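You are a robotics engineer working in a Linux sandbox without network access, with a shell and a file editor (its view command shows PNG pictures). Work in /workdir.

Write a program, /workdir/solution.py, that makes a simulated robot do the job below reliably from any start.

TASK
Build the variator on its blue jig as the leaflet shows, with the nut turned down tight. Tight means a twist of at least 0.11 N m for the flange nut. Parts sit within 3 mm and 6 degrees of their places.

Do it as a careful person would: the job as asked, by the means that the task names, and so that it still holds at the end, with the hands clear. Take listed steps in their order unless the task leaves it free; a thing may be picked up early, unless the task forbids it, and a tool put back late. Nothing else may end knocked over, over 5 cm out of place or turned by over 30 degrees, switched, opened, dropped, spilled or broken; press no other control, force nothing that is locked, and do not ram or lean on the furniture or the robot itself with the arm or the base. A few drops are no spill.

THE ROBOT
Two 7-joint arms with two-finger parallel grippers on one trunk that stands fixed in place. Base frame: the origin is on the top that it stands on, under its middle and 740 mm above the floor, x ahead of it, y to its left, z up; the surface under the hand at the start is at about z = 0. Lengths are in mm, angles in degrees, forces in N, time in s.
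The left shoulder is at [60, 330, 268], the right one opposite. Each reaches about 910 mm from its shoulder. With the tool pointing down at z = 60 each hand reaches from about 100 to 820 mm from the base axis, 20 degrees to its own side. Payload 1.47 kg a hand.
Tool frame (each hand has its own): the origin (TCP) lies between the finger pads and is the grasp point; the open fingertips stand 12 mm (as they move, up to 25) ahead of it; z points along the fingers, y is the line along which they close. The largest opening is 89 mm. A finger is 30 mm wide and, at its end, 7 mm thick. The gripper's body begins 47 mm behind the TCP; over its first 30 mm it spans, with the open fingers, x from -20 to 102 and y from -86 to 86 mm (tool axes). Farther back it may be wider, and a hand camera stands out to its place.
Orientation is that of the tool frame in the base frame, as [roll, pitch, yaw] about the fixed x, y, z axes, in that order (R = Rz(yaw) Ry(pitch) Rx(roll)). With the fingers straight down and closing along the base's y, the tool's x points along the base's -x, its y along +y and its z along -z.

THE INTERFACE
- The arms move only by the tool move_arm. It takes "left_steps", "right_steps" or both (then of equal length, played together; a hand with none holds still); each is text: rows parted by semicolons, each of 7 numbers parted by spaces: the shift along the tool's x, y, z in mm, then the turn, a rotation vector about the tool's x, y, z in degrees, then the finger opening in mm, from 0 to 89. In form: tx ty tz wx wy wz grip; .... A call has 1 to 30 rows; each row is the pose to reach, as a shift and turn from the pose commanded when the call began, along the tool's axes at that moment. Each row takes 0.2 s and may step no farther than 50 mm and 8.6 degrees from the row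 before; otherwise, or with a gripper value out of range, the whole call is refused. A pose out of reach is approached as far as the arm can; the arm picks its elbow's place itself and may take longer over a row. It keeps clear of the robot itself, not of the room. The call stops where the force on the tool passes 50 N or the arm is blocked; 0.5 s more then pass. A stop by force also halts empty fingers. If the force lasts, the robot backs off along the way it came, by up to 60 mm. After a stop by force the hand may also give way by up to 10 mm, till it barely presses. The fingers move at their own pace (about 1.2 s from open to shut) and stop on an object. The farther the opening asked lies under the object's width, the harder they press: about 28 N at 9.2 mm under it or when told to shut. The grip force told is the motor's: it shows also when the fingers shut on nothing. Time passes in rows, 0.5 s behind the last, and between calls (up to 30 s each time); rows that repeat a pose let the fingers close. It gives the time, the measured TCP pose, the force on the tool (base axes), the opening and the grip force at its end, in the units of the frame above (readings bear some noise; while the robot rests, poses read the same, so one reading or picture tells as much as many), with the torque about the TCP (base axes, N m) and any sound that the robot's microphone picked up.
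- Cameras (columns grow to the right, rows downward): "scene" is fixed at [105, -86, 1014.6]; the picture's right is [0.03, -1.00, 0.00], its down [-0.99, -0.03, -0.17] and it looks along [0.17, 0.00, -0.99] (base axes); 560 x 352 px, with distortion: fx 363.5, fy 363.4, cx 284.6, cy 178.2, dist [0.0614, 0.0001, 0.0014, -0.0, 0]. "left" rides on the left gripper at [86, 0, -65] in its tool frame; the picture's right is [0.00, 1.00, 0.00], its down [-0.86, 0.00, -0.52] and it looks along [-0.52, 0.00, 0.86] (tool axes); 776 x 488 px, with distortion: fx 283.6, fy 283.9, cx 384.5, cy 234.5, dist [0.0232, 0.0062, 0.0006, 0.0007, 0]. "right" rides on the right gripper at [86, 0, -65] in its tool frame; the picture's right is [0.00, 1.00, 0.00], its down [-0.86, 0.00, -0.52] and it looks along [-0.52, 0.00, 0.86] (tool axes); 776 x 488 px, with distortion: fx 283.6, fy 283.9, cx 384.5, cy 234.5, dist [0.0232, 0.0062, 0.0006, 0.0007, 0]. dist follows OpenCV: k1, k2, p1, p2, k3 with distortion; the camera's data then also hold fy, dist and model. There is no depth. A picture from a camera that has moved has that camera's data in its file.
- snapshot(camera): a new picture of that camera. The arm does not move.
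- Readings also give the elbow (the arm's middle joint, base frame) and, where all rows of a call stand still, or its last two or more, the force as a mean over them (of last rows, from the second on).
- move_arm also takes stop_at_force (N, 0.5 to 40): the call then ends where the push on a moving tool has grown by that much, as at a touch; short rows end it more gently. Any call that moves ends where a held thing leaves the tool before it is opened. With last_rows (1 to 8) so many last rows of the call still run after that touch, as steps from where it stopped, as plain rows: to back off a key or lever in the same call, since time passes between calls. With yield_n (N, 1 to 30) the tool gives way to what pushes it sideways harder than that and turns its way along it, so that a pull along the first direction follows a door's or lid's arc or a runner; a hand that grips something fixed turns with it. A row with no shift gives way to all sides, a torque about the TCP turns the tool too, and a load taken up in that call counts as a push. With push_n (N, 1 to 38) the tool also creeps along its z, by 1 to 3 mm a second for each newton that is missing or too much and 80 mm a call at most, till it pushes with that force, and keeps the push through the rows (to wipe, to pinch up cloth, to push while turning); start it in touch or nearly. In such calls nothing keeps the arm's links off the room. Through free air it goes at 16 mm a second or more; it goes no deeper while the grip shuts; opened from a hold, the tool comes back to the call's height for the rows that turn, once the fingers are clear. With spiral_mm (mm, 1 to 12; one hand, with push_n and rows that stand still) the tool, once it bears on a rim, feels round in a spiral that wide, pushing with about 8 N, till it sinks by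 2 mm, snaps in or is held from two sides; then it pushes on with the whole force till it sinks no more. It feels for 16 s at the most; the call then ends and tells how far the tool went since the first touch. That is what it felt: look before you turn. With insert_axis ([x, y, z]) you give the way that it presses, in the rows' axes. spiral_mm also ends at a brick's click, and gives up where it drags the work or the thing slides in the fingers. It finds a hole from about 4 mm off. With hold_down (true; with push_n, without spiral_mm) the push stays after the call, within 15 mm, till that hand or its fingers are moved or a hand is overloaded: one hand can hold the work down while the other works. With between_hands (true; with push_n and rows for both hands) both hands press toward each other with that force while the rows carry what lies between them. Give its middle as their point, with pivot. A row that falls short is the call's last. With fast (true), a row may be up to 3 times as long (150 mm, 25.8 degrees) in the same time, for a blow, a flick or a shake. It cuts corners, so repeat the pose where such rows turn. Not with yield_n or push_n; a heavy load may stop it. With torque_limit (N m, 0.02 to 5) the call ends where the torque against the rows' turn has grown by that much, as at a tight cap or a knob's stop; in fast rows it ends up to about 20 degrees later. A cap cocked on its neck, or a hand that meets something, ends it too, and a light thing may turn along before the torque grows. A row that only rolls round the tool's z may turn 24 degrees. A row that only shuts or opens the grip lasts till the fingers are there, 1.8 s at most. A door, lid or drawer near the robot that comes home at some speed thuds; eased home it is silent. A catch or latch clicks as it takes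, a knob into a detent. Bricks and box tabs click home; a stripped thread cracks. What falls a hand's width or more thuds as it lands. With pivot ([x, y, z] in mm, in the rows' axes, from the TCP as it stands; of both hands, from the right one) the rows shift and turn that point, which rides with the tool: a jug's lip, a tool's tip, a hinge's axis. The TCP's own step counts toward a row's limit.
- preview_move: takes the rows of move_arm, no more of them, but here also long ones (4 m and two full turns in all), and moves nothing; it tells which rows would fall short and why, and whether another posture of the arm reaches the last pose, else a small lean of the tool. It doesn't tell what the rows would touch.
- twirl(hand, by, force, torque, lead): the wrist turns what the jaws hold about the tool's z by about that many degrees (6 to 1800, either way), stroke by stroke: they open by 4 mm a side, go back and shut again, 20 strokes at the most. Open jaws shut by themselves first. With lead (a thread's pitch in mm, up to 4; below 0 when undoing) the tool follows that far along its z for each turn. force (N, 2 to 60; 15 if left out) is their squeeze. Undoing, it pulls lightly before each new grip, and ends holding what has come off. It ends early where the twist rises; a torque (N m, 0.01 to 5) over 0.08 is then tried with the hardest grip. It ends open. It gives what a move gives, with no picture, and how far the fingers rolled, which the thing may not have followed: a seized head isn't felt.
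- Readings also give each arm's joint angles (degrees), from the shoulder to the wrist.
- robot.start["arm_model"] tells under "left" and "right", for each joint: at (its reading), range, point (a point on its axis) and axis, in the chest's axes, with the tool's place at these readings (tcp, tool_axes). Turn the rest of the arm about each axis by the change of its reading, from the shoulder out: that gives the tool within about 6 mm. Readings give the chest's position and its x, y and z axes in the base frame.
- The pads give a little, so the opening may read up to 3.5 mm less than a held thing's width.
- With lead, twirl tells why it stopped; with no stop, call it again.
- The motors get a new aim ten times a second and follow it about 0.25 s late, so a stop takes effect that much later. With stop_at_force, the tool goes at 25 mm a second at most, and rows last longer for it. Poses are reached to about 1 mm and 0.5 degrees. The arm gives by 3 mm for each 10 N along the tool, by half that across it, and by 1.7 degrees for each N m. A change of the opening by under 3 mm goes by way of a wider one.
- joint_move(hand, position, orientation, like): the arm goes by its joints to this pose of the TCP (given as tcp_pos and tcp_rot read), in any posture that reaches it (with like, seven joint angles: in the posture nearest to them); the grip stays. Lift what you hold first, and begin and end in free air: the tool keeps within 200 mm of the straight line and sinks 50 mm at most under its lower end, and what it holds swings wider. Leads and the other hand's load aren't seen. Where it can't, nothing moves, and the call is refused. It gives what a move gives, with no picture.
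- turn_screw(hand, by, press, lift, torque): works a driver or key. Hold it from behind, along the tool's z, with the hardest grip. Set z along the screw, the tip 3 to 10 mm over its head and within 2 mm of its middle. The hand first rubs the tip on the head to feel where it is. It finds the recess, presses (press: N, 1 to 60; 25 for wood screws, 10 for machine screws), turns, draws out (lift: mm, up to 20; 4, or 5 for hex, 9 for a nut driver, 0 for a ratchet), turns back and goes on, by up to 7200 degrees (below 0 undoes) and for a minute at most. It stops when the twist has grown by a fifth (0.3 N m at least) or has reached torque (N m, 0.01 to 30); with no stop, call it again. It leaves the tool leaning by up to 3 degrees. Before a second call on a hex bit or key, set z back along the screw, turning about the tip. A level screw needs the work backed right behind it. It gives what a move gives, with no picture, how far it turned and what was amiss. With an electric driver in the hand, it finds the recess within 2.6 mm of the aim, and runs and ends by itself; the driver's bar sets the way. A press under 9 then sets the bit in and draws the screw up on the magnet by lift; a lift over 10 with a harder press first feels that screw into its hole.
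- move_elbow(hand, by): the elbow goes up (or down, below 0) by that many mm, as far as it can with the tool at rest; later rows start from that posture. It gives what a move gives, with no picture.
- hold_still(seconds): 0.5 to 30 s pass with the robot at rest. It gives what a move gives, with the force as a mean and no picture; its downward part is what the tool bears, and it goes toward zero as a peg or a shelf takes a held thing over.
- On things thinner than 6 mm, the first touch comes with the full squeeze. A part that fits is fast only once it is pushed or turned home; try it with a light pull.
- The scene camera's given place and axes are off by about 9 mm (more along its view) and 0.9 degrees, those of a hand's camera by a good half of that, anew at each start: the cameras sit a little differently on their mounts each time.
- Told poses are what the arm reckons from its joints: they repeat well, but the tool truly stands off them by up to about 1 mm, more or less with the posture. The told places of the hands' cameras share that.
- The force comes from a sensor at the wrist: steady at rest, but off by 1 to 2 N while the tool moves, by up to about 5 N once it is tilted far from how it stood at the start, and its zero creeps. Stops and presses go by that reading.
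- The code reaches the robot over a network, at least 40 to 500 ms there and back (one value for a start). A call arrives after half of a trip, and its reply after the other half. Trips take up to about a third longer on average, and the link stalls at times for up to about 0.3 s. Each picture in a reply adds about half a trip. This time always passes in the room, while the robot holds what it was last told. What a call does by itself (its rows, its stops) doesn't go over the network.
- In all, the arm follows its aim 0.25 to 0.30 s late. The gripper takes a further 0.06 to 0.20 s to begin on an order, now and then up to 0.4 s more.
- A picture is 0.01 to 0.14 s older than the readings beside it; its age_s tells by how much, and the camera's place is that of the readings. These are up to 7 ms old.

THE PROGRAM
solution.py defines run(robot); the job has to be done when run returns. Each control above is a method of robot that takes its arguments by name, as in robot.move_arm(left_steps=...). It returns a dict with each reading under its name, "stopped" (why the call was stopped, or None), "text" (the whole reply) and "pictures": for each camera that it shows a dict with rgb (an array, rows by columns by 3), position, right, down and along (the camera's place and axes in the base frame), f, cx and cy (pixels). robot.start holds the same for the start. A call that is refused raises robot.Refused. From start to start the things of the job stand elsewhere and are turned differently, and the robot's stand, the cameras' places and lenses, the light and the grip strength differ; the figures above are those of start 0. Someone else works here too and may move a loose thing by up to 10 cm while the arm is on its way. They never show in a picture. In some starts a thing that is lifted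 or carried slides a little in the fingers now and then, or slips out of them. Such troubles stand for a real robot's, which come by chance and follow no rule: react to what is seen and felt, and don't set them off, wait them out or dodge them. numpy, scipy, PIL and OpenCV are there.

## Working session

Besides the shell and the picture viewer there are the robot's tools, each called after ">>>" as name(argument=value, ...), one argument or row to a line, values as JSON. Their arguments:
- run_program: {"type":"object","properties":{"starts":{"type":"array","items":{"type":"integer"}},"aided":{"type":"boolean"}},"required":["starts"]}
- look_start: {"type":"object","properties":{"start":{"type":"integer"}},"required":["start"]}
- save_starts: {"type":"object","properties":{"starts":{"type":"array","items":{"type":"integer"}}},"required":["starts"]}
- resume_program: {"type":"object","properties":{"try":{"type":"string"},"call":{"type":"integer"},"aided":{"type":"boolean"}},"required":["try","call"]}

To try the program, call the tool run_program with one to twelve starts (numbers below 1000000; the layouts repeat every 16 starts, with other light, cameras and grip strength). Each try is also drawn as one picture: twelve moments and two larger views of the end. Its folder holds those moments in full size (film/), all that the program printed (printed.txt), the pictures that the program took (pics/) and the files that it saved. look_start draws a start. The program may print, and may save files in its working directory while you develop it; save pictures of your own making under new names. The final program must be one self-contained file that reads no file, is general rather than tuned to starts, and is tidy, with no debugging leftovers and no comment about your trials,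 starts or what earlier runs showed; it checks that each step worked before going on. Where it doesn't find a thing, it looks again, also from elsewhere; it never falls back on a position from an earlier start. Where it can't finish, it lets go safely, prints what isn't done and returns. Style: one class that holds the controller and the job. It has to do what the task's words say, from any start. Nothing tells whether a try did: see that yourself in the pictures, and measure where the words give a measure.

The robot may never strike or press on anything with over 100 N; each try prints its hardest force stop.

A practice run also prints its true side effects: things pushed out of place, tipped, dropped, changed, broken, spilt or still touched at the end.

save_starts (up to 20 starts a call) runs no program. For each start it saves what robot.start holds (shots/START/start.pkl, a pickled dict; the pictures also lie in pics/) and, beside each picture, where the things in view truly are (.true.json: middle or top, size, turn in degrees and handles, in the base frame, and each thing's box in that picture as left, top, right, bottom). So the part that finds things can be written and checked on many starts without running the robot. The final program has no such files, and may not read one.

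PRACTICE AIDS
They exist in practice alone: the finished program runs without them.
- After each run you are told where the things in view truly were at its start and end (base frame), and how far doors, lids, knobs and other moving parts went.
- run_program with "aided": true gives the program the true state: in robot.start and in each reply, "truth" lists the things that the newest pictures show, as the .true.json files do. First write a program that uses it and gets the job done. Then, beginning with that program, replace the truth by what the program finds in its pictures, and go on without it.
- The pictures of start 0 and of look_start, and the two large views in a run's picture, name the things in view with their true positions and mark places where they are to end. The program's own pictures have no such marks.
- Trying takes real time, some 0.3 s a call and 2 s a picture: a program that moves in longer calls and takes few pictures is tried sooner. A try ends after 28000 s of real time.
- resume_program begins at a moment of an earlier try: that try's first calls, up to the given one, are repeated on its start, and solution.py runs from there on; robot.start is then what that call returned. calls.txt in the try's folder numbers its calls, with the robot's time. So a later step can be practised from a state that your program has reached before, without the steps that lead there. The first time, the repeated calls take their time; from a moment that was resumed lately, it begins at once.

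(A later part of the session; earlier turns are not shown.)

View /workdir/dev/a.png

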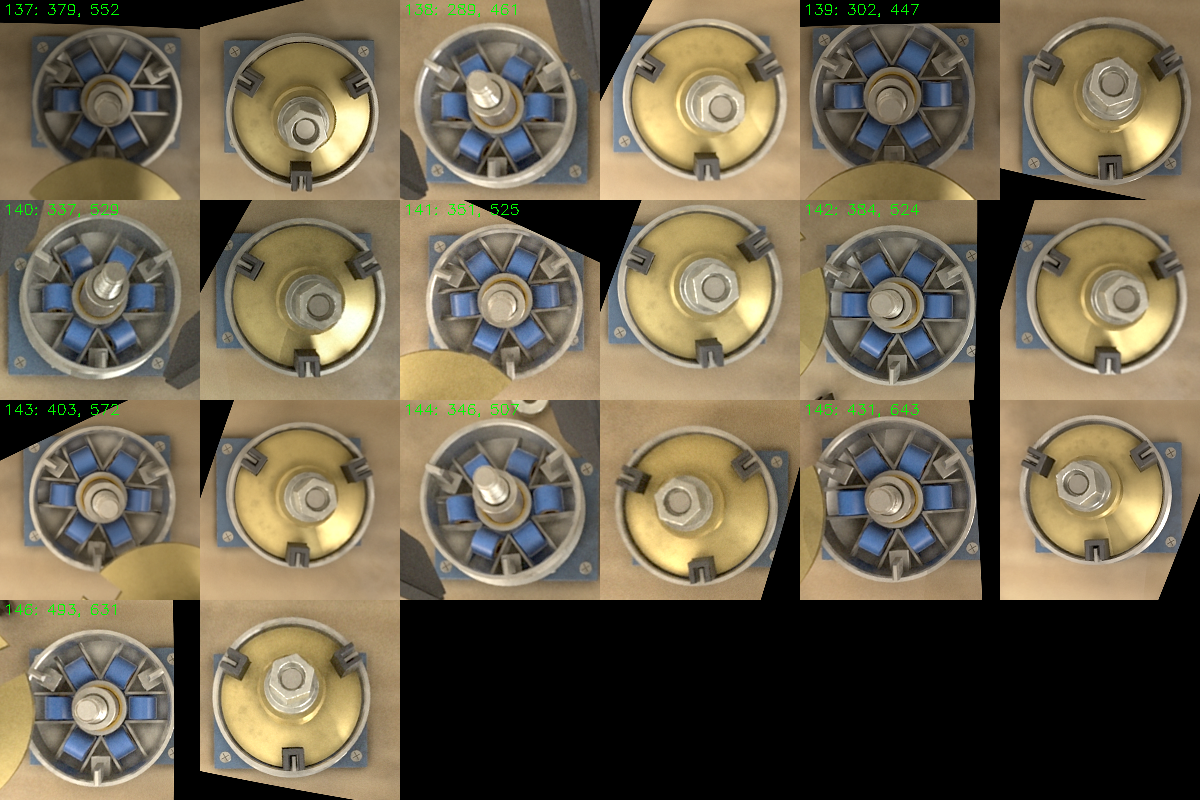

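View /workdir/dev/b.png

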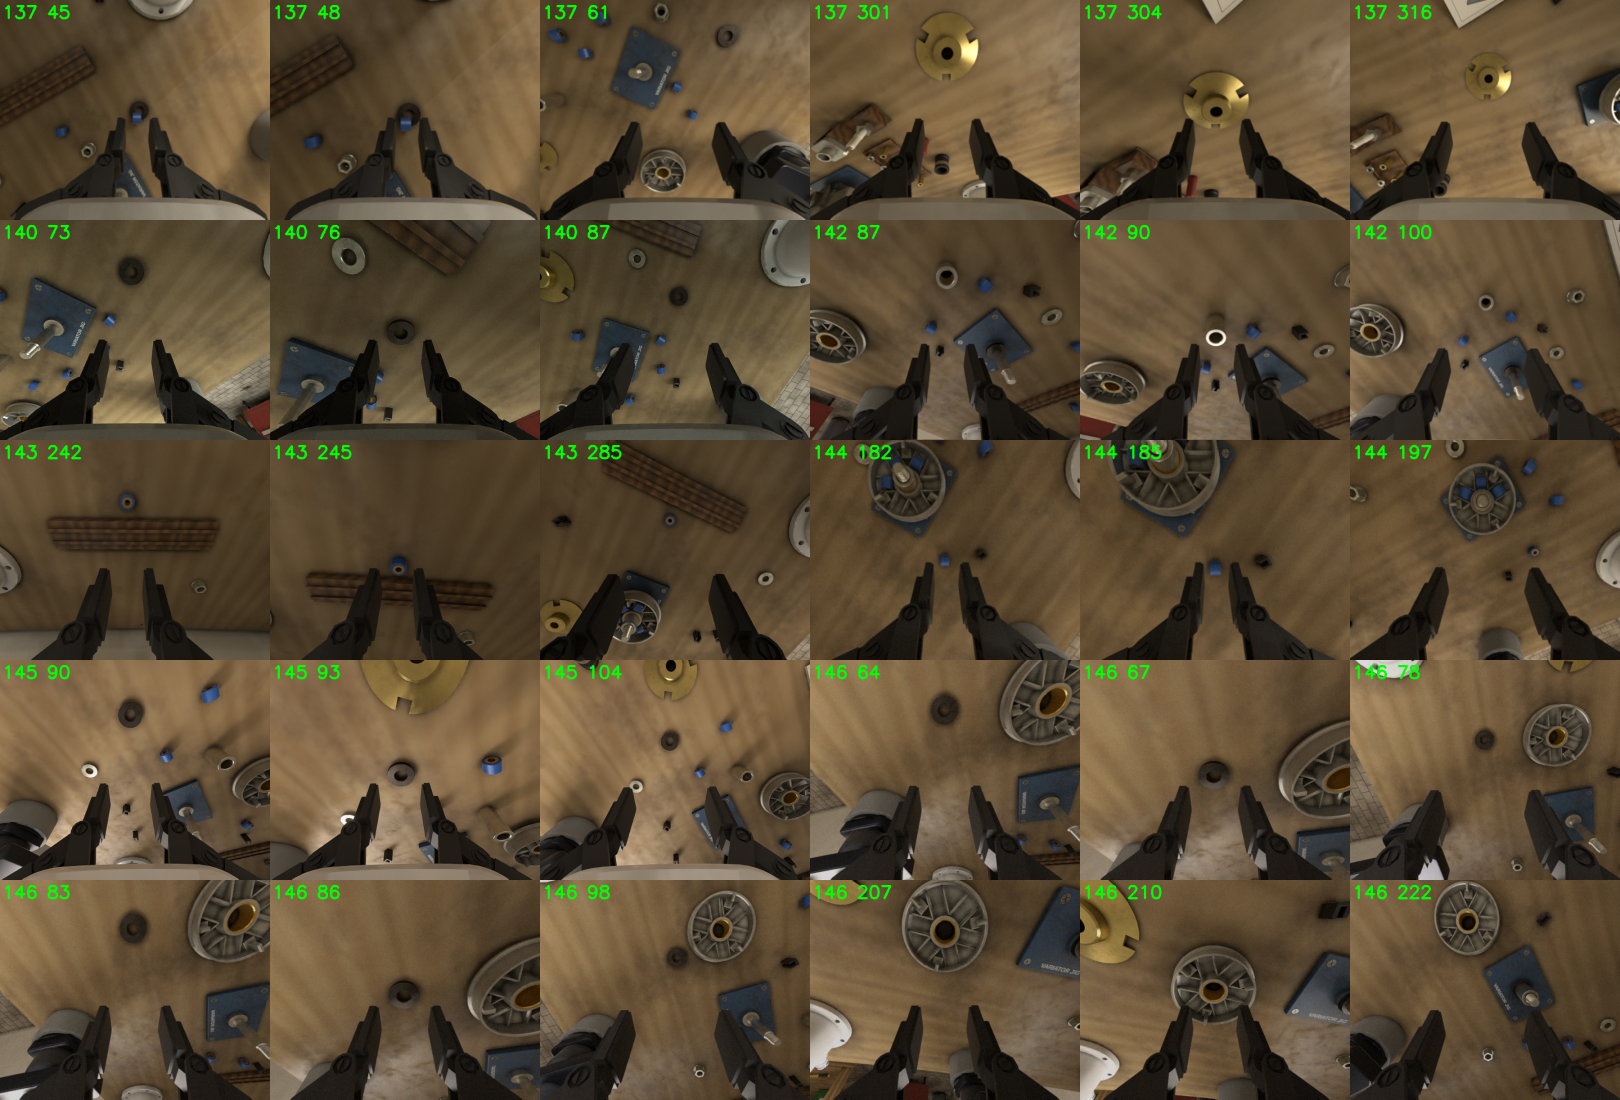

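View /workdir/dev/c.png

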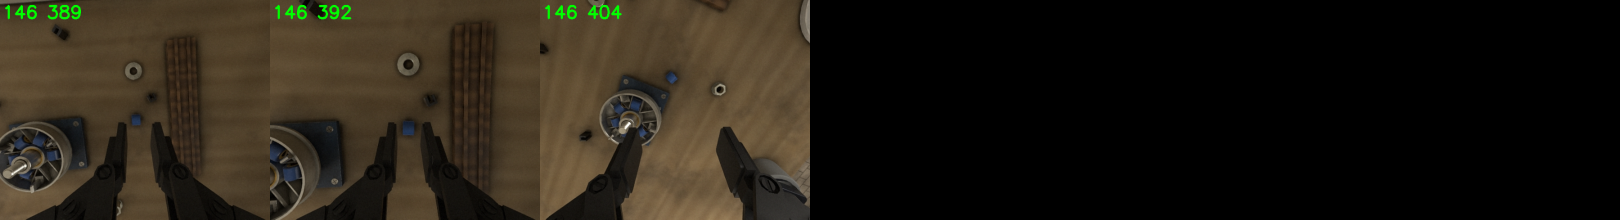

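```bash
cd /workdir; cmp solution.py runs/051_start145/solution.py && echo "same as tried"; grep -n -i -E "pickle|open\(|truth|DEV|\.note\(|checkpoint" solution.py; grep -n "^class \|^def run" solution.py
```

```text
same as tried
973:class Builder:
1789:def run(robot):
```

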